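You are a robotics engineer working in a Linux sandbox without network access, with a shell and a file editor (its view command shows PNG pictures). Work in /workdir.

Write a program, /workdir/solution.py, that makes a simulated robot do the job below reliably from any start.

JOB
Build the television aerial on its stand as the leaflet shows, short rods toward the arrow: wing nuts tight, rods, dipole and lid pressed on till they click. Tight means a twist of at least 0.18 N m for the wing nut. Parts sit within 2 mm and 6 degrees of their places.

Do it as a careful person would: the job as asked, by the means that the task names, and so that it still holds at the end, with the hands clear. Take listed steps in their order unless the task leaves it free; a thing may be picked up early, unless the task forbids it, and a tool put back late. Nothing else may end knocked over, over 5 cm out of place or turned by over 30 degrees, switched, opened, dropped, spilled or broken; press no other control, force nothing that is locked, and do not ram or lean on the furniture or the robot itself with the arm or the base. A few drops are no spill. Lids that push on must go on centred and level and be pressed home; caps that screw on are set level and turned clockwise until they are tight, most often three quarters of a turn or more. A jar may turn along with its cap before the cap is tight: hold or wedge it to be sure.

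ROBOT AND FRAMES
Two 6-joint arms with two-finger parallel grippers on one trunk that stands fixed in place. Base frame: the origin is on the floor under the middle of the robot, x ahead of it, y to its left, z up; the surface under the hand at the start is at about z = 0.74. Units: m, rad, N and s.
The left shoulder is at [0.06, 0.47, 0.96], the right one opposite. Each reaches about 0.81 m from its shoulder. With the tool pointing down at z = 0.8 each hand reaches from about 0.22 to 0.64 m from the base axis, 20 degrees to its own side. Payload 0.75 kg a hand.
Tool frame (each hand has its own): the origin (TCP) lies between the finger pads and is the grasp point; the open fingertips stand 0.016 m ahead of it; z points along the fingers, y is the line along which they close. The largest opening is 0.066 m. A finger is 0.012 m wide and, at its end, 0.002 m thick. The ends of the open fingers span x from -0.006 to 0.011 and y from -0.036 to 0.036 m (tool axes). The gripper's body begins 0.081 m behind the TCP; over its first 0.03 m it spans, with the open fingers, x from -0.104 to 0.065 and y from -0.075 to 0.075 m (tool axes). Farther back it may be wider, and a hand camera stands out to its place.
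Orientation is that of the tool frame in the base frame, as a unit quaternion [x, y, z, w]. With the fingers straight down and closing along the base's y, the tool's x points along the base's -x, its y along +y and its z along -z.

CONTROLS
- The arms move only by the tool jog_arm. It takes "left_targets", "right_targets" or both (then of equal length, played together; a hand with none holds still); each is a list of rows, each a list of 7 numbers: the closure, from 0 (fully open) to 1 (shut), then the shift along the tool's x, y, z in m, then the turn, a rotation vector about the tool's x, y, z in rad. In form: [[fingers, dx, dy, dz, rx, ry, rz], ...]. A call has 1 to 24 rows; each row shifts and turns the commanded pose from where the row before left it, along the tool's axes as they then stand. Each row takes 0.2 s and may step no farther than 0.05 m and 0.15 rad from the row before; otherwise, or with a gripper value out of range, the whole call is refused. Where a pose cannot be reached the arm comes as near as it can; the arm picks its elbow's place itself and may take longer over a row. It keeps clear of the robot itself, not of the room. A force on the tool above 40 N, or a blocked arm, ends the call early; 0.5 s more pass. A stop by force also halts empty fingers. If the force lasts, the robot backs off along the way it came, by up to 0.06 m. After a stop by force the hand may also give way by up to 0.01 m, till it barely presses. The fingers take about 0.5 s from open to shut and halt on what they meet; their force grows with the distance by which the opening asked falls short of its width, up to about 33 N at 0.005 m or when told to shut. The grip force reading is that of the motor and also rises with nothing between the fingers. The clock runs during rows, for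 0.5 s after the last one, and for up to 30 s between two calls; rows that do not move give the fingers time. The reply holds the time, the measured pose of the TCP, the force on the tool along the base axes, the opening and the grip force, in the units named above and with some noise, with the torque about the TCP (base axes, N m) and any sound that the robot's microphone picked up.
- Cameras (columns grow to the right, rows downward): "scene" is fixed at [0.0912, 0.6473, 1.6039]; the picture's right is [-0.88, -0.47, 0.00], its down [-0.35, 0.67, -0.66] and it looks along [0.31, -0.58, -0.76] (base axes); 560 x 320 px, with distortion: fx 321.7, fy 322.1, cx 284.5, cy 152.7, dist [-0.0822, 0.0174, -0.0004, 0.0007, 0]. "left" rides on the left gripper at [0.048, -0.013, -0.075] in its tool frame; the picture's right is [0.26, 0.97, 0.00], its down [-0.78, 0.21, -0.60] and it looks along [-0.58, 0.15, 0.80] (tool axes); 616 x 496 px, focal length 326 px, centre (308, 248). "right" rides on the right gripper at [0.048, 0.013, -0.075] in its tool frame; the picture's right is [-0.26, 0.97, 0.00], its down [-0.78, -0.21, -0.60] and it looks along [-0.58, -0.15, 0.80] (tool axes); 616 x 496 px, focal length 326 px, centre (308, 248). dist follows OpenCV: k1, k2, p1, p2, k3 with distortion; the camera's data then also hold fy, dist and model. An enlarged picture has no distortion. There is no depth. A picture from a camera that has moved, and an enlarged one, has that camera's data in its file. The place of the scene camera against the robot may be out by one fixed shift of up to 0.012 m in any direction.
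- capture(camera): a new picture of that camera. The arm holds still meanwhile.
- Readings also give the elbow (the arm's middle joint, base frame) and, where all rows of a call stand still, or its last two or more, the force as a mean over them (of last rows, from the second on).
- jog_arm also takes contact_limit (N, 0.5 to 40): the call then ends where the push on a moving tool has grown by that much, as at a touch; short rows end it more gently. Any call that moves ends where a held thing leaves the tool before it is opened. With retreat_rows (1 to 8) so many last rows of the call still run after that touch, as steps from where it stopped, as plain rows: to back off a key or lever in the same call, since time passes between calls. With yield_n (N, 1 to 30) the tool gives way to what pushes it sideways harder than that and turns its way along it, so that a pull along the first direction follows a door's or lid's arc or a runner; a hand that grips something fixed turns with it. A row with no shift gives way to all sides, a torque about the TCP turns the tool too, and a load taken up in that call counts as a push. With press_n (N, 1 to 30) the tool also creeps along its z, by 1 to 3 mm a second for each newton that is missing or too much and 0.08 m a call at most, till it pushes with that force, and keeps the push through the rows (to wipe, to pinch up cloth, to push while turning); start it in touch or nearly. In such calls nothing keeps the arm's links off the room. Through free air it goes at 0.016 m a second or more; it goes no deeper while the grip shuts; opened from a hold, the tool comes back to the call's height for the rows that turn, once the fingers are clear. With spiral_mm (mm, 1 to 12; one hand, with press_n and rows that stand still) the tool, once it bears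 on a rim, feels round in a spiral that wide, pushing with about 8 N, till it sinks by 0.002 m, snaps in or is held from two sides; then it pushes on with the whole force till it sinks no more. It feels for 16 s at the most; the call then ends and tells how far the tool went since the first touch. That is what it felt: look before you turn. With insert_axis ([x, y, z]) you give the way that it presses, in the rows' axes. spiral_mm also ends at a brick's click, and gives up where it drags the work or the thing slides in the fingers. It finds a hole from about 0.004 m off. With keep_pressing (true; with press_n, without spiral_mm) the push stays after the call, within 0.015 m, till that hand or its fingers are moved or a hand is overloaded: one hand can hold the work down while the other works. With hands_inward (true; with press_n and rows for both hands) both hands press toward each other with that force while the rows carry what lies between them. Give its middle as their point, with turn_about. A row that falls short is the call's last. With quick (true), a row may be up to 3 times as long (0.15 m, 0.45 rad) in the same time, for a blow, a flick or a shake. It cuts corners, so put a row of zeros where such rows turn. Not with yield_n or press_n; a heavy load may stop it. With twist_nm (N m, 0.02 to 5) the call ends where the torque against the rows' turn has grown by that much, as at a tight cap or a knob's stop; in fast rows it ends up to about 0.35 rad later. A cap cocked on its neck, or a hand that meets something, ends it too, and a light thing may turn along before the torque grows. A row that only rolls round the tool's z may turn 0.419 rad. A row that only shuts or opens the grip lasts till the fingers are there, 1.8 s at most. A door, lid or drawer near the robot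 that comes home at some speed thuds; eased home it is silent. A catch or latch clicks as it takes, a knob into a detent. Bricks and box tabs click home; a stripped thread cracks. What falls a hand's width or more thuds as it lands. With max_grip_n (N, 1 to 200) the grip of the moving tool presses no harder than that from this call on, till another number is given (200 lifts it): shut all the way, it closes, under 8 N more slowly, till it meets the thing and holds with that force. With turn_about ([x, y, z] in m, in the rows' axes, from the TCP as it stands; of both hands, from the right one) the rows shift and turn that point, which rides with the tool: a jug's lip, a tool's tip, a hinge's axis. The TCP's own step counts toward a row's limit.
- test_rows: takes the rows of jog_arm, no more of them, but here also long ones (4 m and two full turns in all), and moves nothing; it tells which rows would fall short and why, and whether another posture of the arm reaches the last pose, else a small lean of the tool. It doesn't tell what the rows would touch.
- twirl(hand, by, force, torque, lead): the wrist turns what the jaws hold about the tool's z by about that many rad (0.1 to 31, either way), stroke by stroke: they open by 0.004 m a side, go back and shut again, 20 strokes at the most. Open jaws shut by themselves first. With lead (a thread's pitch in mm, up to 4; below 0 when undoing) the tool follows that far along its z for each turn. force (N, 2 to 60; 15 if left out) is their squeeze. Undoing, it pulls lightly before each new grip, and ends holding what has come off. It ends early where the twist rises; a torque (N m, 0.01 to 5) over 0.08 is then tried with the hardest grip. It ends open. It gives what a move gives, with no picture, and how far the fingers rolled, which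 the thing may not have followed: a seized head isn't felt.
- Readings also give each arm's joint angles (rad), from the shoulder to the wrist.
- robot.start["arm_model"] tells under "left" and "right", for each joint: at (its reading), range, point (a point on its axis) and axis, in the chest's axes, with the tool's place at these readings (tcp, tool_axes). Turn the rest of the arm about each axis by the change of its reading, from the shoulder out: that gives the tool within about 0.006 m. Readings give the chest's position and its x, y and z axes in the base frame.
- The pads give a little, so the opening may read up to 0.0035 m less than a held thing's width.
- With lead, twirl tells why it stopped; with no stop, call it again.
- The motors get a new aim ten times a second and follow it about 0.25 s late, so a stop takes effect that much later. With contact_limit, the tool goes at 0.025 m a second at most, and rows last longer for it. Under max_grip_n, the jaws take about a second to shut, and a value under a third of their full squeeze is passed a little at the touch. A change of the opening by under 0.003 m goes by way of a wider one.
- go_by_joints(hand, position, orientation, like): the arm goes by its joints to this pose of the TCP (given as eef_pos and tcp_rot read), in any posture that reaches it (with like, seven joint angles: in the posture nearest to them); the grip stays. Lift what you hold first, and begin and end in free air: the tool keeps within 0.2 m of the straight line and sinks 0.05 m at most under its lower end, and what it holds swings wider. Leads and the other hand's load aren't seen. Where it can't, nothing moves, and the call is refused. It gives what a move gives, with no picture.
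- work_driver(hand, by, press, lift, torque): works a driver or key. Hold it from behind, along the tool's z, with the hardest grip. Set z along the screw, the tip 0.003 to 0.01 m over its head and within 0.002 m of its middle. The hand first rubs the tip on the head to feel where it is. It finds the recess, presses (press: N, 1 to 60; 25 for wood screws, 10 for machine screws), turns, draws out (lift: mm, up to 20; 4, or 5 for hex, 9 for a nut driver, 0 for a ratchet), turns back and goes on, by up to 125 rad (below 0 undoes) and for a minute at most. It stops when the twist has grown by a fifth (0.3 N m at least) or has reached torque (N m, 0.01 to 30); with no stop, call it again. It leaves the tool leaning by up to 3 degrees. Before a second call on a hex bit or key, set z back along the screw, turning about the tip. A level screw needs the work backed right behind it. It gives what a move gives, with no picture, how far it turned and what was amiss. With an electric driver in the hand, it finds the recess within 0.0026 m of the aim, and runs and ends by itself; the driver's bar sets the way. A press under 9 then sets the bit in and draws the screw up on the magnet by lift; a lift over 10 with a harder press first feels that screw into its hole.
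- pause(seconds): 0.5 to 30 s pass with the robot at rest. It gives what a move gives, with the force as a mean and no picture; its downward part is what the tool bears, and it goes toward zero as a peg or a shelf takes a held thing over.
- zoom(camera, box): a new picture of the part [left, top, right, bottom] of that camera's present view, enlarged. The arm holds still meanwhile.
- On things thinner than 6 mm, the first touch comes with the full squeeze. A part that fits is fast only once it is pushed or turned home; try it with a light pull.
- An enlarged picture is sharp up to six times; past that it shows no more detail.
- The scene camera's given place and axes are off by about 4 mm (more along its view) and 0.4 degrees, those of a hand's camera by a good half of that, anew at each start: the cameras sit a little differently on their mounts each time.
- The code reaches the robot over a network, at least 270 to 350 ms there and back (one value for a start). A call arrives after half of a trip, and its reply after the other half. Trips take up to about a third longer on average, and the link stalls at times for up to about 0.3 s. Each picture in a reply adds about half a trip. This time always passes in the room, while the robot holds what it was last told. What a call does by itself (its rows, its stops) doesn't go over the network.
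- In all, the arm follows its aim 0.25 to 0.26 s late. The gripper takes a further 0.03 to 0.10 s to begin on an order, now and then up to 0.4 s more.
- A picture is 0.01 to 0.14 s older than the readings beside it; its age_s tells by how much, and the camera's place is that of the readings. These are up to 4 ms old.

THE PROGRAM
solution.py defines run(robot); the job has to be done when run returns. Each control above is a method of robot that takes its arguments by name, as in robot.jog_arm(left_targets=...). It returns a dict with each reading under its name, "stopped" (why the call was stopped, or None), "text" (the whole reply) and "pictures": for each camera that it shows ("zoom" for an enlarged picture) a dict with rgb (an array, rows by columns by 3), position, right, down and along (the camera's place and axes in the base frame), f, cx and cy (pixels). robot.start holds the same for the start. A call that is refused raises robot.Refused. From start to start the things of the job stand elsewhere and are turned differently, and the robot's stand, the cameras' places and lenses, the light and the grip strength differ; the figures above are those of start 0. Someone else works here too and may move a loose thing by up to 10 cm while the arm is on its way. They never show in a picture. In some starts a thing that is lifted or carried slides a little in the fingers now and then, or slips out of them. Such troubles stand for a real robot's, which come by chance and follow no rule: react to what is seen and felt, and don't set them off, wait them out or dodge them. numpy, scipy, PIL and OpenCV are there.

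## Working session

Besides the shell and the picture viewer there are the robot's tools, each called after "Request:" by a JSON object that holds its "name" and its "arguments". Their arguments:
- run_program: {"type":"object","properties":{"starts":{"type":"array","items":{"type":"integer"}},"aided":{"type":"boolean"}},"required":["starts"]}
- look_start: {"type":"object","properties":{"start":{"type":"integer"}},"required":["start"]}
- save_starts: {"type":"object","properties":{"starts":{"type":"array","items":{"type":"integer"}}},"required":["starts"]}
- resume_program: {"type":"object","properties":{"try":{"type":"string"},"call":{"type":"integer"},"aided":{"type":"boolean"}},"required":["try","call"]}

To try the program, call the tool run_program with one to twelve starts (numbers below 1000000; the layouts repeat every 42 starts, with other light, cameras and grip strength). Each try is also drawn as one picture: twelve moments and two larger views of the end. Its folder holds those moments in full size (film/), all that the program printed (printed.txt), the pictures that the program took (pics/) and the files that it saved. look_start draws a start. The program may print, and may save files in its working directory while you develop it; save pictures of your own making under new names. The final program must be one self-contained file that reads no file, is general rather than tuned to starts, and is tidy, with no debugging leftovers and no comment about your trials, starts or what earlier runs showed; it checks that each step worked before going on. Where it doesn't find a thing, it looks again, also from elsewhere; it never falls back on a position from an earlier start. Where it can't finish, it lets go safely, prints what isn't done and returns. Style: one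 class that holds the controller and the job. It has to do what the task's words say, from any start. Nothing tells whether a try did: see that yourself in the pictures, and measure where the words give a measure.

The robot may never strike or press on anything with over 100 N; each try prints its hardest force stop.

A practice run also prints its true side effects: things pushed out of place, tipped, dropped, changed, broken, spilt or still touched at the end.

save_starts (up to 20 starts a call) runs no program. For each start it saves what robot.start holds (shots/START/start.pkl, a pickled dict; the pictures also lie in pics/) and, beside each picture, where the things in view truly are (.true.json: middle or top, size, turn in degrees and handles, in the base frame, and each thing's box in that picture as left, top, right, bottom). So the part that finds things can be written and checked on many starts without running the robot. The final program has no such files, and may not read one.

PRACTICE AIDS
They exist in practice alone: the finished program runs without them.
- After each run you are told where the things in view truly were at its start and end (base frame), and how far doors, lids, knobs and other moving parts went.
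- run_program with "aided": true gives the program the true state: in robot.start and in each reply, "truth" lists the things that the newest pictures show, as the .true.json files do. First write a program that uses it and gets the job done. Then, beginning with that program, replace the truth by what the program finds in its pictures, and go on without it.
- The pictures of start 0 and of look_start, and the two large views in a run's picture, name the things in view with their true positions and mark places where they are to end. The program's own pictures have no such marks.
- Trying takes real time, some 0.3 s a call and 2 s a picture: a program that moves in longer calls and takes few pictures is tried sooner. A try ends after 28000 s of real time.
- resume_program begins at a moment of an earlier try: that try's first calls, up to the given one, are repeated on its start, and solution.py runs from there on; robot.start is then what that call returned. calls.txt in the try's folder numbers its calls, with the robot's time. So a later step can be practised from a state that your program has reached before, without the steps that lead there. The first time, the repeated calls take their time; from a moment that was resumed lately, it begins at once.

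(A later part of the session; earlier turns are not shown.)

```bash
cd /workdir; cat src/i_job.py
```

```text
    # ---- taking and setting down
    def look(self, hand, names, **slacks):
        """Takes a picture and fits the named parts in it. Returns those that were found."""
        view = self.picture(hand)
        return [name for name in names if self.locate(view, name, slacks.get(name))]

    def neighbours(self, point, reach, without=()):
        """The parts within reach of a point, the nearest first."""
        gaps = {name: distance(SHAPES[kind], move(inv(T), point[None]), reach) for name, (kind, T) in self.layout().items() if name not in without}
        return sorted((name for name in gaps if gaps[name] < reach), key=gaps.get)

    def widest(self, T, least, points):
        """The widest opening of the fingers that leaves them room at T."""
        return next((width for width in (OPENING, 0.05, 0.036) if width > least and hand_room(T, width, points) > 0.006), least)

    def holds(self, hand):
        return self.width(hand) > 0.004

    def take(self, name, way):
        """Picks a part up, unless it turns out to lie otherwise than was thought."""
        hand, planned = way.hand, self.pose(name)
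        self.park(OTHER[hand])
        goal = lambda back=0.0: backed(self.pose(name) @ way.G, back)
        self.travel(hand, self.joints_for(hand, goal(0.048)), self.widest(goal(0.048), way.opening, self.obstacles(self.layout())))
        self.loosen(name, spread(1, 1, 0.5, 1, 1, 2))
        others = self.neighbours(planned[:3, 3], 0.07, [name])[:3]
        if name not in self.look(hand, [name] + others, **{name: spread(8, 8, 4, 8, 8, 8)}):
            return self.forget(name)
        self.ground(name)
        change = offset(planned, self.pose(name))
        log('take', name, hand, 'change', mm(change), 'opening', round(way.opening, 3), 'lean', round(lean(goal()) / DEG))  # dev
        if (norm(change[3:]) > 7 * DEG or self.joints_for(hand, goal(), -0.02) is None
                or hand_room(goal(), way.opening, self.obstacles(self.layout(), name)) < -0.0005):
            return
        self.glide(hand, goal(0.018), closure=1 - way.opening / OPENING)
        self.loosen(name, spread(0.5, 0.5, 0.2, 0.5, 0.5, 1))
        if not self.look(hand, [name], **{name: spread(4, 4, 2, 4, 4, 4)}):
            self.forget(name)
            raise RuntimeError(f'the {name} is not to be seen from close by')
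        self.glide(hand, goal(0.008))
        self.settle(hand, goal(0.008), 0.0015)
        self.glide(hand, goal())
        log('   grasp error', mm(offset(goal(), self.pose(hand))))  # dev
        self.set_fingers(hand, 0)
        state(self, hand, 'gripped')  # dev
        self.attach(name, hand)
        self.loosen(name, spread(0.8, 0.8, 0.8, 3, 3, 3))
        self.squeeze(hand, name, way)
        self.grip[hand] = way.grip
        if not -0.005 < self.width(hand) - way.grip.width < 0.0025:
            self.let_go(hand, way.opening)
            self.forget(name)
            way.grip.cost += 1
            raise RuntimeError(f'the fingers have missed the {name}')
        self.glide(hand, lifted(self.pose(hand), 0.008))
        self.check_hold(hand)

    def squeeze(self, hand, name, way):
        """Takes in that the jaws have turned and centred the part."""
        node = self.nodes[name]
        line = node.T[:3, :3] @ way.grip.G[:3, 1]
        node.T = turned(node.T, np.cross(line, [0, 1, 0]), PAD)
        node.T[1, 3] -= move(node.T @ way.grip.G, PAD)[1]

    def let_go(self, hand, width, parent=None):
        """Opens the fingers that far and draws them back."""
        name = self.load(hand)
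        self.relax(hand)
        self.attach(name, parent)
        self.loosen(name, spread(1, 1, 1.5, 2, 2, 2))
        self.set_fingers(hand, min(width, OPENING))
        self.glide(hand, backed(self.pose(hand), 0.04))

    def check_hold(self, hand):
        if not self.holds(hand):
            raise RuntimeError(f'the {self.load(hand)} has slipped out')

    def sight(self, hand, others, slack):
        """Takes a picture of the held part and of the parts it goes on. True if it shows the first of those."""
        view, name = self.picture(hand), self.load(hand)
        if name and not (self.locate(view, name, slack) or self.locate(view, name, spread(10, 10, 10, 12, 25, 12))):
            raise RuntimeError(f'the {name} is not to be seen in the fingers')
        if others and not self.match(view, others[0]):
            self.loosen('stand', 4 * SLIDING)
        return view if [other for other in others if self.locate(view, other)][:1] == others[:1] else None

    def hover(self, hand, goal, heights, others):
        """Brings a held part over its goal, looking on the way down, and from the side if it hides what lies below."""
        name, heights = self.load(hand), [h for h in heights if self.joints_for(hand, goal(h), 0.02) is not None]
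        if not heights:
            raise RuntimeError(f'the place for the {name} is out of reach')
        sides, seen = (0.03, -0.03, 0) if name == 'boom' and others else (0, 0.025, -0.025), False
        for side in sides:
            if self.joints_for(hand, goal(heights[0]) @ shift(y=side), 0.02) is not None:
                self.travel(hand, self.joints_for(hand, goal(heights[0]) @ shift(y=side)))
                self.check_hold(hand)
                seen = self.sight(hand, others, spread(6, 6, 6, 8, 8, 8)) or seen
                log('   doubt', others and mm(self.doubt(name, others[0])))  # dev
                if not others or (seen and name != 'boom' and self.doubt(name, others[0])[:2].max() < 0.0008):
                    break
        if not seen:
            self.shifted = True
            raise RuntimeError(f'the {others[0]} is not where it was')
        if side:
            self.travel(hand, self.joints_for(hand, goal(heights[0])))
        for height in heights[1:]:
            self.glide(hand, goal(height))
            self.check_hold(hand)
            self.sight(hand, others, spread(3, 3, 3, 5, 5, 5))

    def set_down(self, hand):
        """Sets the held part down on its stage, or on the best free place."""
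        name, stage = self.load(hand), self.stage
        kind, now = self.nodes[name].kind, self.obstacles(self.layout(), name)
        self.stage, self.mountable = None, False
        if stage is None:
            step = next(step for step in self.steps[len(self.mounted):] if step.kind == kind)
            seatings = self.seatings(step, self.pose(step.on), now) if step is self.steps[len(self.mounted)] else []
            stage = self.staging(kind, hand, inv(self.nodes[name].T), self.grip[hand].width, now, now, seatings)
        if stage is None:
            raise RuntimeError(f'there is no free place for the {name}')
        def goal(height):
            return lifted(stage.T, height) @ inv(self.nodes[name].T)
        self.hover(hand, goal, (0.015,), [])
        self.glide(hand, goal(0.004))
        self.glide(hand, goal(-0.002), 0.003)
        self.let_go(hand, self.grip[hand].width + 0.008)
        self.transfers += 1
        if tilt(inv(stage.T) @ stage.lands) > 0.05 or tilt(stage.lands) > 0.1:
            self.forget(name)
        else:
            self.nodes[name].T = frame(rz(heading(self.pose(name))), (*self.pose(name)[:2, 3], stage.lands[2, 3]))

    # ---- screwing
    def stroke(self, hand, middle, end, width, **options):
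        """Sets the fingers and then rolls them about their middle to that angle. Returns why that was stopped, if it was.

        Only open fingers are brought back on their line: what holds others off it would fling them the other way."""
        start = offset(middle, self.pose(hand))[5]
        path = self.through(hand, [rolled(middle, a) for a in np.linspace(start, end, int(abs(end - start) / 0.4) + 2)], np.inf)
        aims = [self.aim[hand]] + self.aims_along(hand, path[1:], None if self.width(hand) > CLEAR - 0.005 else path[0])
        return self.call('jog_arm', **self.rows(hand, aims, 1 - width / OPENING), quick=True, **options)['stopped']

    def twist(self, hand):
        """The torque with which the wrist turns clockwise."""
        return -float(self.pose(hand)[:3, 2] @ self.reply[hand + '_ft_torque'])

    def find_nut(self, view, name, step):
        """Looks for a nut on its stud. Returns how far it is above its seat, or None."""
        seat, fits, doubt = lifted(step.seats[0], -step.thread), [], spread(0.8, 0.8, 2.5, 1, 1, 12)
        for height, yaw in itertools.product((0.001, 0.0045), np.arange(6) * np.pi / 6):
            T = seat @ frame(rz(yaw), (0, 0, height))
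            self.add(name, step.on, T, doubt)
            fits.append((self.match(view, name, tries=0), T))
        found, T = max(fits, key=lambda item: item[0].score if item[0] else 0)
        self.add(name, step.on, T, doubt)
        return offset(seat, self.nodes[name].T)[2] if found and self.locate(view, name, tries=0) else None

    def spin(self, hand, name, middle):
        """Turns a nut by its wings, half a turn a stroke. True if it has become tight."""
        angle = lambda: offset(middle, self.pose(hand))[5]
        astray = lambda: norm(offset(rolled(middle, angle()), self.pose(hand))[:2])
        self.stroke(hand, middle, wrap(heading(inv(middle) @ self.pose(name) @ frame(DOWN)), np.pi), CLEAR)
        for k in range(22):
            if angle() > STROKE / 2 - 0.3:
                self.stroke(hand, middle, angle() - STROKE, CLEAR)
                state(self, hand, f'   back off {mm(offset(rolled(middle, angle()), self.pose(hand)))}')  # dev
            stopped = self.stroke(hand, middle, STROKE / 2, DRIVE, twist_nm=0.25)
            state(self, hand, f'stroke {k} twist {self.twist(hand):.2f} off {mm(offset(rolled(middle, angle()), self.pose(hand)))}')  # dev
            while stopped and 'torque' in stopped and angle() < STROKE / 2 + 0.1 and astray() < 0.006:
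                self.stroke(hand, middle, angle() + 0.11, CLENCH)
                state(self, hand, f'tighten twist {self.twist(hand):.2f} at {angle():.2f} off {mm(offset(rolled(middle, angle()), self.pose(hand)))}')  # dev
                if self.twist(hand) > 0.4:
                    return True
            if astray() > 0.007:
                break
        return False

    def screw(self, name, step):
        """Screws a nut that sits on its stud down till it is tight. False if it has come off."""
        seat, tight = lambda: (self.pose(step.on) @ lifted(step.seats[0], -step.thread))[:3, 3], False
        others = self.fixture(step, seat())
        way = min(filter(None, (turning_way(hand, seat(), self.obstacles(self.layout(), name)) for hand in HANDS)), key=lambda way: way.cost)
        hand, planned = way.hand, seat()
        log('SCREW', name, hand, 'cost', round(way.cost, 1), 'room', round(way.room * 1e3, 1), 'lean', round(lean(way.T) / DEG))  # dev
        middle = lambda: shift(*(seat() - planned)) @ way.T
        goal = lambda back=0.0: backed(rolled(middle(), 0), back)
        self.park(OTHER[hand])
        for _ in range(5):
            self.travel(hand, self.joints_for(hand, goal(0.03)), CLEAR)
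            self.loosen('stand', 3 * SLIDING)
            view = self.sight(hand, others, None)
            if view is None:
                self.shifted = True
                raise RuntimeError(f'the {step.on} is not where it was')
            height = self.find_nut(view, name, step)
            log('NUT', name, height and round(height * 1e3, 1), tight); show_truth(self, hand, 'nut', 'stand')  # dev
            if height is None or (tight and height < 0.0025):
                return height is not None
            self.glide(hand, goal(0.012))
            self.look(hand, others + [name])
            self.glide(hand, goal(0.003))
            self.settle(hand, goal(0.003), 0.001)
            self.glide(hand, goal())
            tight = self.spin(hand, name, middle())
            self.relax(hand)
            self.set_fingers(hand, CLEAR)
            self.glide(hand, backed(self.pose(hand), 0.03))
        raise RuntimeError(f'the {name} does not get tight')

    # ---- mounting
    def fixture(self, step, point):
        """The parts by which the place of a step is told."""
        near = [name for name in self.neighbours(point, 0.05) if name in self.mounted or name == 'stand']
        return [step.on] + [name for name in near if name != step.on][:3]

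    def lower(self, hand, goal, height, first):
        """Lowers a held part step by step until it bears on something, or is below its seat.

        Near a touch the shoulder does it: whether that sticks or slips, the part stays on its line."""
        stalls = 0
        while stalls < 3 and height() > -0.005:
            before = height()
            if 0.005 < before < first - 0.006:
                self.glide(hand, goal(max(before - 0.009, 0.002)))
            else:
                self.ease(hand, goal(min(before - 0.003, max(first - 0.002, before - 0.005))), [1, 3, 4, 5])
            state(self, hand, f'lower {mm(offset(goal(0) @ self.nodes[self.load(hand)].T, self.pose(self.load(hand))))}')  # dev
            stalls = stalls + 1 if before - height() < 0.001 else 0
            if self.bearing(hand) > 7 or self.clicked:
                return

    def press(self, hand):
        """Presses down harder and harder until there is a click."""
        for _ in range(8):
            if self.clicked or self.bearing(hand) > 24:
                return
            self.push(hand, 4)
            state(self, hand, 'push')  # dev

    def insert(self, hand, step, seat, others):
        """Brings a part that hovers over its seat down on it. Where it is blocked, it tries the places round about.

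        A nut drops so little that it is first set beside the hole, to feel how high the stud is."""
        name, tip = self.load(hand), self.tip(hand)
        height = lambda: offset(self.pose(step.on) @ seat, self.pose(name))[2]
        level = lambda: move(forward(hand, self.q[hand]), tip)[2]
        beside = [0.005 * (inv(self.pose(step.on) @ seat) @ self.pose(hand))[:2, 1]] if step.thread else []
        rim, self.clicked = None, False
        for k, aside in enumerate(beside + list(PECKS)):
            goal = lambda z: self.pose(step.on) @ seat @ shift(*aside, z) @ inv(self.nodes[name].T)
            self.settle(hand, goal(step.first + 0.005), 0.001 if beside and not k else 0.0005)
            self.lower(hand, goal, height, step.first)
            if step.clicks and (k or height() < step.first - 0.003):
                self.press(hand)
            log('PECK', name, aside * 1e3, mm(offset(self.pose(step.on) @ seat, self.pose(name))), self.clicked, rim and round((rim - level()) * 1e3, 1)); show_truth(self, hand, step.kind, above=0.8)  # dev
            rim = rim or level()
            if self.clicked or (rim - level() > 0.0014 if step.thread else height() < (0.001 if step.clicks else 0.0055)):
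                return
            if abs(height() - step.first) < 0.005 and not step.clicks:
                D = self.relative(name, step.on)[0]
                self.tie(name, step.on, lifted(D, step.first - height()), spread(1e3, 1e3, 0.5 if step.thread else 1.5, 1e3, 1e3, 1e3))
            self.relax(hand)
            self.glide(hand, lifted(self.pose(hand), step.first + 0.008 - min(height(), step.first)))
            self.check_hold(hand)
            self.glide(hand, self.pose(step.on) @ seat @ shift(z=step.first + 0.006) @ inv(self.nodes[name].T))
            self.loosen('stand', SLIDING / 2)
            self.loosen(name, spread(0.3, 0.3, 0.3, 1, 1, 0.5))
            self.sight(hand, others, spread(3, 3, 3, 5, 5, 5))
        raise RuntimeError(f'the {name} does not go on')

    def mount(self, hand, step):
        """Puts the held part on its seat and lets go of it."""
        name, width = self.load(hand), self.grip[hand].width
        others, points = self.fixture(step, (self.pose(step.on) @ step.seats[0])[:3, 3]), self.obstacles(self.layout(), name)
        cost, seat = seat_option(hand, inv(self.nodes[name].T), width, step, self.pose(step.on), points)
        log('mount', name, hand, 'cost', round(cost, 1), others)  # dev
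        if cost == np.inf:
            cost, seat = seat_option(hand, self.grip[hand].G, width, step, self.pose(step.on), points)
        def goal(height):
            return lifted(self.pose(step.on) @ seat, height) @ inv(self.nodes[name].T)
        self.loosen('stand', SLIDING)
        self.hover(hand, goal, step.first + np.array([0.025, 0.007]), others)
        log('   doubt', mm(self.doubt(name, step.on)), 'lean', round(lean(self.pose(hand)) / DEG), 'room', hand_room(goal(0), width, self.obstacles(self.layout(), name)), 'in hand', mm(offset(inv(self.grip[hand].G), self.nodes[name].T)))  # dev
        self.checkpoint('hover ' + name)  # dev
        self.mountable = False
        if self.joints_for(hand, goal(0), -0.02) is None or hand_room(goal(0), width, self.obstacles(self.layout(), name)) < -0.004:
            raise RuntimeError(f'the {name} sits badly in the fingers')
        self.insert(hand, step, seat, others)
        self.placed = Rec(name=name, hand=hand, seat=seat, clicked=self.clicked)
        self.let_go(hand, width + 0.008, step.on)
        self.checkpoint('set ' + name)  # dev

    def seated(self, placed, step):
        """Looks whether a part that was let go sits on its seat."""
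        hand, name = placed.hand, placed.name
        others = self.fixture(step, (self.pose(step.on) @ placed.seat)[:3, 3])
        self.set_fingers(hand, self.widest(self.pose(hand), self.grip[hand].width + 0.008, self.obstacles(self.layout())))
        self.add(name, step.on, placed.seat, spread(1, 1, 2, 2, 2, 2))
        self.loosen('stand', 2 * SLIDING)
        found = self.look(hand, others + [name], **{name: spread(4, 4, 6, 6, 6, 6)})
        off = offset(placed.seat, self.nodes[name].T)
        log('PLACED', name, name in found, mm(off), placed.clicked); show_truth(self, hand, step.kind, above=0.8)  # dev
        return placed.clicked or (name in found and norm(off[:2]) < 0.003 and off[2] < 0.005 and norm(off[3:]) < 6 * DEG)

    def secure(self, step):
        """Finishes the step whose part was let go on its seat, or notes that the part has come off."""
        placed = self.placed
        done = self.screw(placed.name, step) if step.thread else self.seated(placed, step)
        self.placed = None
        if not done:
            self.forget(placed.name)
            raise RuntimeError(f'the {placed.name} has not stayed on its seat')
        if not step.thread:
            self.tie(placed.name, step.on, placed.seat, spread(0.4, 0.4, 0.4, 0.7, 0.7, 0.7))
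        self.mounted.append(placed.name)
        self.checkpoint('done ' + placed.name)  # dev

    # ---- the job
    def fetch(self, step):
        """Takes up a part for a step, or one that has to be moved first."""
        name, way = self.best_way(step)
        if way is None:
            self.forget(name)
            raise RuntimeError(f'there is no way to take the {name}')
        log('WAY', name, way.hand, round(way.cost, 1), 'staged' if way.stage else 'direct', way.skew)  # dev
        for other in self.layout() if way.stage is None else ():
            aside = other not in self.mounted + ['stand', name] and self.cleared.count(other) < 3 and self.clearing(other, name)
            if aside:
                name, way = other, aside
                self.cleared.append(other)
                log('CLEARING', name, way.hand, way.skew)  # dev
                break
        self.stage, self.mountable = way.stage, way.stage is None
        self.take(name, way)

    def advance(self, step):
        """Takes the next action toward a step."""
        hand = next(filter(self.load, HANDS), None)
        if hand and not self.holds(hand):
            self.forget(self.load(hand))
        elif self.shifted:
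            self.find_stand()
        elif hand and self.mountable:
            self.mount(hand, step)
        elif hand:
            self.set_down(hand)
        elif self.placed:
            self.secure(step)
        elif self.lost_at is not None or not self.loose(step.kind):
            self.seek(step.kind)
        else:
            self.fetch(step)

    def withdraw(self):
        """Takes each hand straight up from whatever it may touch."""
        for hand in HANDS:
            if self.clearance(hand, self.q[hand], self.surroundings(hand)) < 0.01:
                self.relax(hand)
                for goal in (lifted(self.pose(hand), 0.025), backed(self.pose(hand), 0.025)):
                    if self.joints_for(hand, goal) is not None:
                        self.glide(hand, goal)
                        break

    def attempt(self, action, *arguments):
        """Does an action; after a setback the hands draw back. True if it went well."""
        try:
            action(*arguments)
            return True
        except Exception as setback:
            log('SETBACK', repr(setback), '' if type(setback) is RuntimeError else traceback.format_exc())  # dev
            print('setback:', setback)
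            if action != self.withdraw:
                self.attempt(self.withdraw)
            return False

    def complete(self, step):
        """Keeps at a step until it is done, or has gone wrong too often."""
        count, setbacks, self.transfers = len(self.mounted), 0, 0
        for _ in range(60):
            setbacks += not self.attempt(self.advance, step)
            if len(self.mounted) > count or setbacks > 8:
                break
        return len(self.mounted) > count
```

```bash
cd /workdir; cat src/g_plan.py src/h_move.py src/h_seek.py
```

```text
    # ---- planning
    def layout(self):
        """Each part's kind and pose."""
        return {name: (node.kind, self.pose(name)) for name, node in self.nodes.items() if node.kind}

    def loose(self, kind):
        """The parts of a kind whose place is known and that are yet to be mounted."""
        return [name for name, node in self.nodes.items() if node.kind == kind and name not in self.mounted]

    def obstacles(self, layout, without=None):
        return np.vstack([ROBOT] + [move(T, CLOUDS[kind]) for name, (kind, T) in layout.items() if name != without])

    def foresee(self, index, name):
        """The obstacles as they will be when a step's turn has come for a part, and the pose of what it goes on."""
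        layout, used = self.layout(), {name, *self.mounted}
        del layout[name]
        for k in range(len(self.mounted), index):
            step = self.steps[k]
            other = step.kind if step.kind in SINGLE else k
            if other != name:
                layout[other] = (step.kind, layout[step.on][1] @ step.seats[0])
        return self.obstacles(layout), layout[self.steps[index].on][1]

    def seatings(self, step, fixture, points):
        """The hands and grips with which a step can be done, the best first."""
        options = [Rec(hand=hand, grip=grip, cost=1.5 * seat_option(hand, grip.G, grip.width, step, fixture, points)[0])
                   for hand in HANDS for grip in GRIPS[step.kind] if grip.fits]
        return sorted([o for o in options if o.cost < np.inf], key=lambda o: o.cost + o.grip.cost)

    def free_spots(self, points):
        """Places on the mat, each with its distance to the nearest thing that stands there or hangs over it."""
        spots = move(self.pose('mat'), np.array([(x, y, 0) for x in np.arange(-0.15, 0.16, 0.025) for y in np.arange(-0.4, 0.41, 0.025)]))
        clear = cKDTree(points[:, :2]).query(spots[:, :2])[0]
        return spots[clear > 0.022], clear[clear > 0.022]

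    def on_mat(self, kind, T):
        """Whether a part at T has its foot on the mat and keeps off the leaflet behind it."""
        corners = move(inv(self.pose('mat')) @ T, SHAPES[kind].corners)
        foot = corners[corners[:, 2] < corners[:, 2].min() + 0.002]
        return (np.abs(foot[:, :2]) < MAT_SIZE / 2 - 0.015).all() and np.abs(corners[:, 0]).max() < MAT_SIZE[0] / 2 + 0.01

    def staging(self, kind, hand, G, width, now, then, seatings):
        """Where and how to set a held part down, the more upright the better."""
        stages = (self.stage_for(kind, hand, G, width, way, now, then, seatings) for way in righting(kind, G, width)[:3])
        return next(filter(None, stages), None)

    def stage_for(self, kind, hand, G, width, setting, now, then, seatings):
        """Where to set a held part down so that it is easy to take up again, if possible straight for its step.

        now and then are the obstacles at the two times."""
        held, lands = setting.held, setting.lands
        spots, clear = self.free_spots(np.vstack([now, then]))
        stretch = {h: (np.maximum(np.linalg.norm(spots[:, :2] - SHOULDER[h][:2], axis=1) - 0.5, 0) / 0.06) ** 2 for h in HANDS}
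        anyhow = [Rec(hand=hand, grip=grip, cost=5.0) for grip in sorted(GRIPS[kind], key=lambda grip: lean(lands @ grip.G))[:16]]
        for takers in ([seatings[:12]] if seatings and tilt(lands) < 0.1 else []) + [anyhow]:
            rank = stretch[hand] + np.min([stretch[s.hand] for s in takers[:6]], 0) + np.maximum(0.06 - clear, 0) / 0.02
            found = []
            for k in np.argsort(rank)[:70]:
                near = [p[np.abs(p - spots[k]).max(1) < 0.32] for p in (now, then)]
                stages = [frame(rz(a), spots[k]) for a in heading(self.pose('mat')) + np.arange(12) * 30 * DEG]
                stages = [S for S in stages if self.on_mat(kind, S @ lands)]
                rough = [effort(hand, S @ held @ G) + min(s.cost + effort(s.hand, S @ lands @ s.grip.G) for s in takers) for S in stages]
                for cost, S in sorted(zip(rough, stages), key=lambda item: item[0])[:5]:
                    room = min(distance(SHAPES[kind], move(inv(S @ lands), p)) for p in near) if cost < np.inf else 0
                    cost = posture_cost(hand, S @ held @ G, width + 0.008, near[0]) if room > 0.012 else np.inf
                    way = direct_way(kind, S @ lands, near[1], takers) if cost < np.inf else None
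                    if way:
                        found.append(Rec(cost=setting.cost + cost + way.cost + (0.03 - room) / 0.01 + 0.3 * rank[k], T=S @ held, lands=S @ lands))
                        break
                if len(found) == 4:
                    break
            if found:
                return min(found, key=lambda o: o.cost)
        return None

    def staged_way(self, kind, T, now, then, seatings):
        """The best pick of a part at T for setting it down at a better place."""
        picks, found = list(transfer_picks(kind, T, now)), []
        picks = picks or list(transfer_picks(kind, T, now, skewed=True))
        righted = lambda option: min((way.cost for way in righting(kind, option.G, option.grip.width)), default=np.inf)
        for option in sorted(sorted(picks, key=lambda o: o.cost)[:40], key=lambda o: o.cost + righted(o))[:6]:
            stage = self.staging(kind, option.hand, option.G, option.grip.width, now, then, seatings)
            if stage:
                found.append(Rec(**{**vars(option), 'cost': option.cost + stage.cost + 3, 'stage': stage}))
            if len(found) == 2:
                break
        return min(found, key=lambda o: o.cost, default=None)

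    def best_way(self, step):
        """The part to take next for a step, and how: straight to its seat, or to a better place first."""
        layout, names = self.layout(), self.loose(step.kind)
        points = {name: self.obstacles(layout, name) for name in names}
        seatings = self.seatings(step, layout[step.on][1], points[names[0]] if len(names) == 1 else self.obstacles(layout))
        ways = {name: direct_way(step.kind, layout[name][1], points[name], seatings) for name in names}
        for name in sorted(names, key=lambda n: tilt(layout[n][1])):
            if min(way.cost if way else np.inf for way in ways.values()) > seatings[0].cost + 7 + 3 * self.transfers:
                staged = self.staged_way(step.kind, layout[name][1], points[name], points[name], seatings)
                ways[name] = min(filter(None, (ways[name], staged)), key=lambda way: way.cost, default=None)
        return min(((name, way) for name, way in ways.items() if way), key=lambda item: item[1].cost, default=(names[0], None))

    def clearing(self, name, taken):
        """How to move a part aside now, if it will be hard to reach once the part that is to be taken has been mounted."""
        step, layout = self.steps[len(self.mounted)], self.layout()
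        kind, T = layout[name]
        after = {**layout, taken: (step.kind, layout[step.on][1] @ step.seats[0])}
        if distance(SHAPES[step.kind], move(inv(after[taken][1]) @ T, CLOUDS[kind]), 0.2) >= 0.2:
            return None
        later = easiest_pick(kind, T, self.obstacles(after, name))
        now = self.obstacles(layout, name)
        if later < 3 or easiest_pick(kind, T, now) > min(later - 1, 20):
            return None
        index = max(k for k, s in enumerate(self.steps) if s.kind == kind)
        then, fixture = self.foresee(index, name)
        return self.staged_way(kind, T, now, then, self.seatings(self.steps[index], fixture, then))

    # ---- travelling
    def tool_at(self, hand, q):
        """Where the tool truly is when the joints read q."""
        arm = shift(*-SHOULDER[hand]) @ forward(hand, q + self.joint_errors(hand, q)[0])
        return self.nodes[hand + ' base'].T @ arm @ self.nodes[hand + ' wrist'].T @ self.nodes[hand].T

    def load(self, hand):
        return next((name for name, node in self.nodes.items() if node.kind and node.parent == hand), None)

    def surroundings(self, hand):
        """Points on all that a travelling hand has to keep clear of."""
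        other = links(OTHER[hand], self.q[OTHER[hand]])[0][[2, 4, 5], :3, 3]
        arm = (np.linspace(other[:-1], other[1:], 12).reshape(-1, 1, 3) + 0.07 * np.vstack([np.eye(3), -np.eye(3)])).reshape(-1, 3)
        return np.vstack([self.obstacles(self.layout(), self.load(hand)), move(self.pose('mat'), EASEL), arm])

    def clearance(self, hand, q, points):
        """The room around the hand, its load and the forearm at the joint readings q; 0.03 at the most."""
        T, load, width = self.tool_at(hand, q), self.load(hand), max(self.width(hand), OPENING * (1 - self.closure[hand]))
        bodies = [(BODY, T)] + [(FINGERS[s], T @ shift(y=s * width / 2)) for s in (-1, 1)]
        if load:
            bodies.append((SHAPES[self.nodes[load].kind], T @ self.nodes[load].T))
        rooms = [arm_room(hand, q, points), 0.03]
        for shape, U in bodies:
            corners = move(U, shape.corners)
            near = points[((points > corners.min(0) - 0.03) & (points < corners.max(0) + 0.03)).all(1)]
            rooms += [distance(shape, move(inv(U), near)), corners[:, 2].min() - TABLE]
        return min(rooms)

    def above(self, hand, T, height):
        """Joint readings for the pose T raised to a height, and drawn in toward the shoulder as far as need be."""
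        inward = unit(np.append(SHOULDER[hand][:2] - T[:2, 3], 0))
        for k in range(9):
            q = self.joints_for(hand, shift(*(0.02 * k * inward + max(height - T[2, 3], 0) * UP)) @ T, 0.02)
            if q is not None and q[2] > 0.6:
                return q
        return None

    def routes(self, hand, end):
        """Ways through the joints' space to the readings end, the shortest first."""
        S, E = self.pose(hand), self.tool_at(hand, end)
        yield [end]
        for height in (0.85, 0.9, 0.95, 1.0, 1.06):
            for out, back in ((0, 0), (0.05, 0), (0, 0.05), (0.05, 0.05)):
                first, last = backed(S, out), backed(E, back)
                stops = [self.joints_for(hand, first), self.above(hand, first, height), self.above(hand, last, height), self.joints_for(hand, last)]
                yield [q for q in stops if q is not None] + [end]
            near = [self.above(hand, frame(T[:3, :3], SHOULDER[hand] + (T[:3, 3] - SHOULDER[hand]) * [0.8, 0.8, 1]), height) for T in (S, E)]
            yield [q for q in (self.above(hand, S, height), *near, self.above(hand, E, height)) if q is not None] + [end]

    def travel(self, hand, end, width=None):
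        """Takes the hand through free air to the joint readings end, by a route with room to spare."""
        if end is None:
            raise RuntimeError('the place is out of reach')
        if width is not None:
            self.closure[hand] = 1 - width / OPENING
        points, load, best = self.surroundings(hand), self.load(hand), None
        span = np.abs(SHAPES[self.nodes[load].kind].corners).max() if load else 0
        ends = [self.clearance(hand, q, points) for q in (self.q[hand], end)]
        for stops in self.routes(hand, end):
            path, gone, last = [], [0.0], self.q[hand]
            for stop in stops:
                turns = np.abs(stop - last)
                sweep = turns @ [0.5, 0.55, 0.4, 0.1, 0.2, 0.03] + span * (turns[0] + turns[3:].sum())
                count = int(np.ceil(max(sweep / 0.045, turns[3:].sum() / 0.22 + turns[:3].sum() / 0.15) - 0.05))
                path += [last + (stop - last) * (k + 1) / count for k in range(count)]
                gone += [gone[-1] + sweep * (k + 1) / count for k in range(count)]
                last = stop if count else last
            spare = 0.0
            for q, s in zip(path, gone[1:]):
                need = min(0.025, ends[0] - 0.002 + 0.12 * s, ends[1] - 0.002 + 0.12 * (gone[-1] - s))
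                spare = min(spare, self.clearance(hand, q, points) - need)
                if best and spare <= best.spare:
                    break
            else:
                best = Rec(spare=spare, path=path or [end])
            if best.spare == 0:
                break
        log('travel', hand, len(best.path), 'spare', round(best.spare * 1e3), (np.array(ends) * 1e3).round())  # dev
        if best.spare < -0.018:
            raise RuntimeError('no free way for the hand')
        if not self.follow(hand, best.path, quick=True):
            raise RuntimeError('the hand was stopped on its way')

    def park(self, hand):
        q = PARKED
        if norm(self.q[hand] - q) > 0.2:
            self.travel(hand, q)

    def lookout(self, hand, point, reach, avoid=()):
        """Joint readings and their cost for a view of a point from about that far above, unlike the views to avoid."""
        options, points = [], self.surroundings(hand)
        for slant, bearing, spin in itertools.product((0, 0.25, 0.5, 0.75), np.arange(8) * np.pi / 4, np.arange(12) * np.pi / 6):
            R = rz(bearing) @ ry(slant) @ rz(spin) @ DOWN
            if slant or not bearing:
                q = inverse(hand, frame(R @ rx(-0.2), point - reach * R[:, 2]) @ inv(self.lens[hand]), 0.1)
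                if q is not None and q[2] > 0.7:
                    alike = sum(max(0, 1 - norm(R[:, 2] - d) / 0.5) for d in avoid)
                    options.append((4 * slant ** 2 + 0.15 * norm(q - self.q[hand]) + 0.15 * abs(q[3]) + 3 * alike, q, R[:, 2]))
        for cost, q, direction in sorted(options, key=lambda o: o[0])[:30]:
            if self.clearance(hand, q, points) > 0.025:
                return Rec(cost=cost, hand=hand, q=q, direction=direction)
        return None

    # ---- finding the parts
    def keep(self, view, number, close=False):
        """Gives a view a frame of its own, so that it stays of use when the hand has moved on."""
        self.add(f'view {number}', view.camera, np.eye(4), np.full(6, 1e-6))
        view.camera, view.close = f'view {number}', close
        self.attach(view.camera, None)
        return view

    def enter(self, name, kind, T):
        """Enters a part that lies about at T."""
        self.add(name, None, T, np.ones(6), kind=kind)
        self.P[self.nodes[name].at, self.nodes[name].at] = lying_doubt(kind, T, 30)

    def forget(self, name):
        self.lost_at = self.pose(name)[:3, 3]
        self.attach(name, None)
        self.nodes[name].kind = None

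    def ground(self, name):
        """Takes in that a part lies flat, if its foot is clearly on the mat or clearly beside it."""
        kind, T = self.nodes[name].kind, self.pose(name)
        rest = max(RESTS[kind], key=lambda U: U[2, :3] @ T[2, :3])
        flat = frame(turn(np.cross(T[:3, :3] @ rest[2, :3], UP)) @ T[:3, :3], T[:3, 3])
        corners = move(inv(self.pose('mat')) @ flat, SHAPES[kind].corners)
        beyond = (np.abs(corners[corners[:, 2] < corners[:, 2].min() + 0.003, :2]) - MAT_SIZE / 2).max(1)
        if rest[2, :3] @ T[2, :3] > 0.95 and (beyond.max() < -0.006 or beyond.min() > 0.006):
            height = (MAT if beyond.max() < 0 else TABLE) - lowest(SHAPES[kind], flat)
            if abs(height) < 0.005:
                D, J = self.relative(name, None)
                A = adjoint(inv(frame(D[:3, :3])))
                H = A.T @ np.diag(1 / spread(1e3, 1e3, 0.6, 0.4, 0.4, 1e3) ** 2) @ A
                self.update(J, H, H @ offset(D, lifted(flat, height)))

    def shown(self, view, points):
        """The share of some points (base frame) that lie in the free area of a view."""
        uv = np.rint(project(view, move(inv(self.pose(view.camera)), points))).astype(int)
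        uv = uv[((uv >= 0) & (uv < view.size)).all(1)]
        return view.free[uv[:, 1], uv[:, 0]].sum() / len(points)

    def weigh(self, views, kind, T, seen_in):
        """How far all the views bear out that a part lies at T, as it was seen in one of them."""
        (first, K), option = self.chain(seen_in.camera), Rec(kind=kind, T=T, evidence=0.0, seen_in=seen_in, views=[], close=False)
        for view in views:
            shown = self.shown(view, move(T, CLOUDS[kind]))
            if shown > 0.3:
                camera, J = self.chain(view.camera)
                C = inv(camera) @ T
                J = adjoint(inv(first) @ T) @ K - adjoint(C) @ J
                found = search(view, TELLING[kind], C, J @ self.P @ J.T + np.diag(spread(2, 2, 3, 3, 3, 2) ** 2), view.blockers, 2)
                value = found.score * likeness(view, kind, found.C) - 0.004 * found.odd if found else 0
                value *= 1 if tilt(T) < 0.5 else 0.9 if tilt(T) < 2 else 0.8
                option.evidence += shown * (value - 0.22) * (2 if view.close else 1)
                option.close |= view.close
                option.views += [view] * (value > 0.25 and view is not seen_in)
        return option

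    def spots(self, views, kinds, only=None):
        """Where the views show something like the mark of a missing part of those kinds, first where they agree best."""
        kind = next(filter(self.missing, kinds), None)
        if kind is None:
            return []
        for view in views:
            view.blockers = self.blockers(view)
            view.free = ~silhouette(view, view.blockers, 4)
        found = [patches(view, self.pose(view.camera), kind, view.free) for view in views]
        for spot in itertools.chain(*found):
            values = [max((other.value for other in others if norm(other.place - spot.place) < 0.02), default=0)
                      for view, others in zip(views, found) if self.shown(view, spot.place[None])]
            spot.kinds, spot.rank = kinds, spot.value + (kind != 'boom') * 3 * sum(values) / (len(values) + 1)
        wanted = [spot for spot in itertools.chain(*found) if only is None or any(spot.view is view for view in only)]
        return sorted(wanted, key=lambda spot: -spot.rank)

    def missing(self, kind):
        names = [kind] if MARKS[kind].count == 1 else [f'{kind} {k + 1}' for k in range(MARKS[kind].count)]
        return [name for name in names if name not in self.nodes or not self.nodes[name].kind]

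    def accept(self, option):
        """Enters a part that was found, unless another thing is in its place or it turns out to float or to be sunk."""
        kind, name = option.kind, self.missing(option.kind)[0]
        if distance(SHAPES[kind], move(inv(option.T), self.obstacles(self.layout()))) < -0.002:
            return False
        self.enter(name, kind, option.T)
        for view in [option.seen_in] + option.views:
            self.locate(view, name, tries=0 if view is option.seen_in else 3)
        log('accepted', name, round(option.evidence, 2), brief(self.pose(name)), len(option.views), 'low', round(lowest(SHAPES[kind], self.pose(name)) * 1e3))  # dev
        if not option.close and not TABLE - 0.007 < lowest(SHAPES[kind], self.pose(name)) < MAT + 0.007:
            self.nodes[name].kind = None
            return False
        self.ground(name)
        return True

    def explain(self, views, spot, kinds):
        """The part of those kinds, and its pose, that accounts best for a spot, and whether that is beyond doubt; or None."""
        view, camera, options = spot.view, self.pose(spot.view.camera), []
        for kind in filter(self.missing, kinds):
            poses = matches(view, camera, kind, guesses(spot, camera, kind, view.free), view.blockers)
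            options += [self.weigh(views, kind, T, view) for T in poses]
        log('  spot', (spot.place[:2] * 1e3).round(), view.camera, round(spot.rank, 2), [f'{o.kind} {o.evidence:.2f} t{tilt(o.T) / DEG:.0f}' for o in options])  # dev
        if not options:
            return None
        best, *rivals = sorted(options, key=lambda option: -option.evidence)
        plain = tilt(best.T) < 0.5 and all(rival.evidence < (0.65 if best.kind == 'boom' else 0.8) * best.evidence for rival in rivals)
        best.sure = best.evidence > (0.55 if best.kind == 'boom' else 0.3) and (plain or best.close)
        return best

    def recognise(self, views, patience, only=None):
        """Enters those of the missing parts that the views show clearly, or only those that catch the eye in some of them.

        Returns the spots that are left to explain, the most promising first."""
        left = []
        for kinds in FAMILIES:
            tried, failures, spots = [], 0, self.spots(views, kinds, only)
            while spots and failures < patience:
                spot = spots.pop(0)
                if sum(norm(other.place - spot.place) < 0.02 for other in tried) < 2:
                    best = self.explain(views, spot, kinds)
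                    tried.append(spot)
                    if best and best.sure and self.accept(best):
                        spots = self.spots(views, kinds, only)
                    else:
                        failures += 1
                        spot.rank += 4 * max(best.evidence, 0) if best else 0
                        left.append(spot)
            left += spots
        return sorted(left, key=lambda spot: -spot.rank)

    def lacking(self):
        return [name for kind in MARKS for name in self.missing(kind)]

    def look_down(self, views, point, reach, hands=None):
        """Adds to the views one of a point from about that far, from a side that it has not been seen from."""
        cameras = [self.pose(view.camera) for view in views]
        avoid = [T[:3, 2] for T in cameras if norm(T[:3, 3] + reach * T[:3, 2] - point) < 0.09]
        for hand in hands or HANDS[::1 if point[1] > 0 else -1]:
            if not self.load(hand):
                self.park(OTHER[hand])
                lookout = self.lookout(hand, point, reach, avoid)
                if lookout:
                    self.travel(hand, lookout.q, OPENING)
                    views.append(self.keep(self.picture(hand), len(views), reach < 0.26))
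                    return

    def survey(self, views):
        for hand in HANDS:
            for x, y in SURVEY:
                self.look_down(views, np.array([x, y * SIDE[hand], MAT]), 0.34, [hand])

    def examine(self, views, spots, count):
        """Takes a close look at the most promising of the spots, until nothing is missing."""
        seen = []
        for spot in spots:
            if len(seen) < count and any(map(self.missing, spot.kinds)) and all(norm(spot.place - place) > 0.05 for place in seen):
                seen.append(spot.place)
                before = len(views)
                for _ in range(2):
                    self.look_down(views, spot.place, 0.2)
                self.recognise(views, 3, views[before:])

    def seek(self, kind=None):
        """Looks for the missing parts: near the place where one was lost, and if that yields none of the kind that is needed,
        all over the table and once more from other sides."""
        views, place, self.lost_at = [], self.lost_at, None
        if place is not None:
            for _ in range(2):
                self.look_down(views, np.append(place[:2], MAT), 0.3)
            self.examine(views, self.recognise(views, 6), 2)
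        for _ in range(2):
            if self.lacking() and not (kind and self.loose(kind)):
                self.survey(views)
                if not self.layout():
                    self.find_mat(views)
                self.dump_views(views)  # dev
                self.examine(views, self.recognise(views, 10), 8)
        if kind and not self.loose(kind):
            raise RuntimeError(f'no {kind} is to be found')

    def find_stand(self):
        """Looks for the stand after it has been pushed out of its place."""
        views, self.shifted = [], False
        self.loosen('stand', spread(25, 25, 0.1, 0.03, 0.03, 6))
        for _ in range(2):
            self.look_down(views, self.pose('stand')[:3, 3], 0.33)
        for view, name in itertools.product(views, ['stand'] + self.mounted[:1]):
            self.locate(view, name, tries=10)

    def find_mat(self, views):
        """Finds the mat as the rectangle of its size that holds the most blue, and lines the views up on its outline."""
        grid = np.stack(np.meshgrid(np.arange(0, 1, 0.005), np.arange(-0.8, 0.9, 0.005), [MAT], indexing='ij'), -1)[:, :, 0]
        votes, counts = np.zeros((2, *grid.shape[:2]), np.float32)
        for view in views:
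            uv, free = project(view, move(inv(self.pose(view.camera)), grid)).astype(np.float32), ~silhouette(view, view.fingers, 4)
            votes += cv2.remap((2 * colour_map(view, 'blue') - 1) * free, uv, None, cv2.INTER_NEAREST)
            counts += cv2.remap(free.astype(np.float32), uv, None, cv2.INTER_NEAREST)
        score = cv2.blur(votes / (counts + 0.1), tuple(int(v) for v in np.rint(MAT_SIZE[::-1] / 0.005)), borderType=cv2.BORDER_CONSTANT)
        self.add('mat', None, shift(*grid[np.unravel_index(score.argmax(), score.shape)]), spread(25, 25, 0.3, 0.03, 0.03, 0.5))
        for view in views:
            C, J = self.relative('mat', view.camera)
            cover, plain = J @ self.P @ J.T + np.diag(MAT_NOISE ** 2), mat_view(view, C)
            found = plain and search(plain, MAT_SHAPE, C, cover, view.fingers)
            if found and found.score > 0.4 and found.odd < 30:
                self.absorb(J, cover, found, MAT_NOISE)
            log('mat', view.camera, found and (round(found.score, 2), round(found.odd)))  # dev
```

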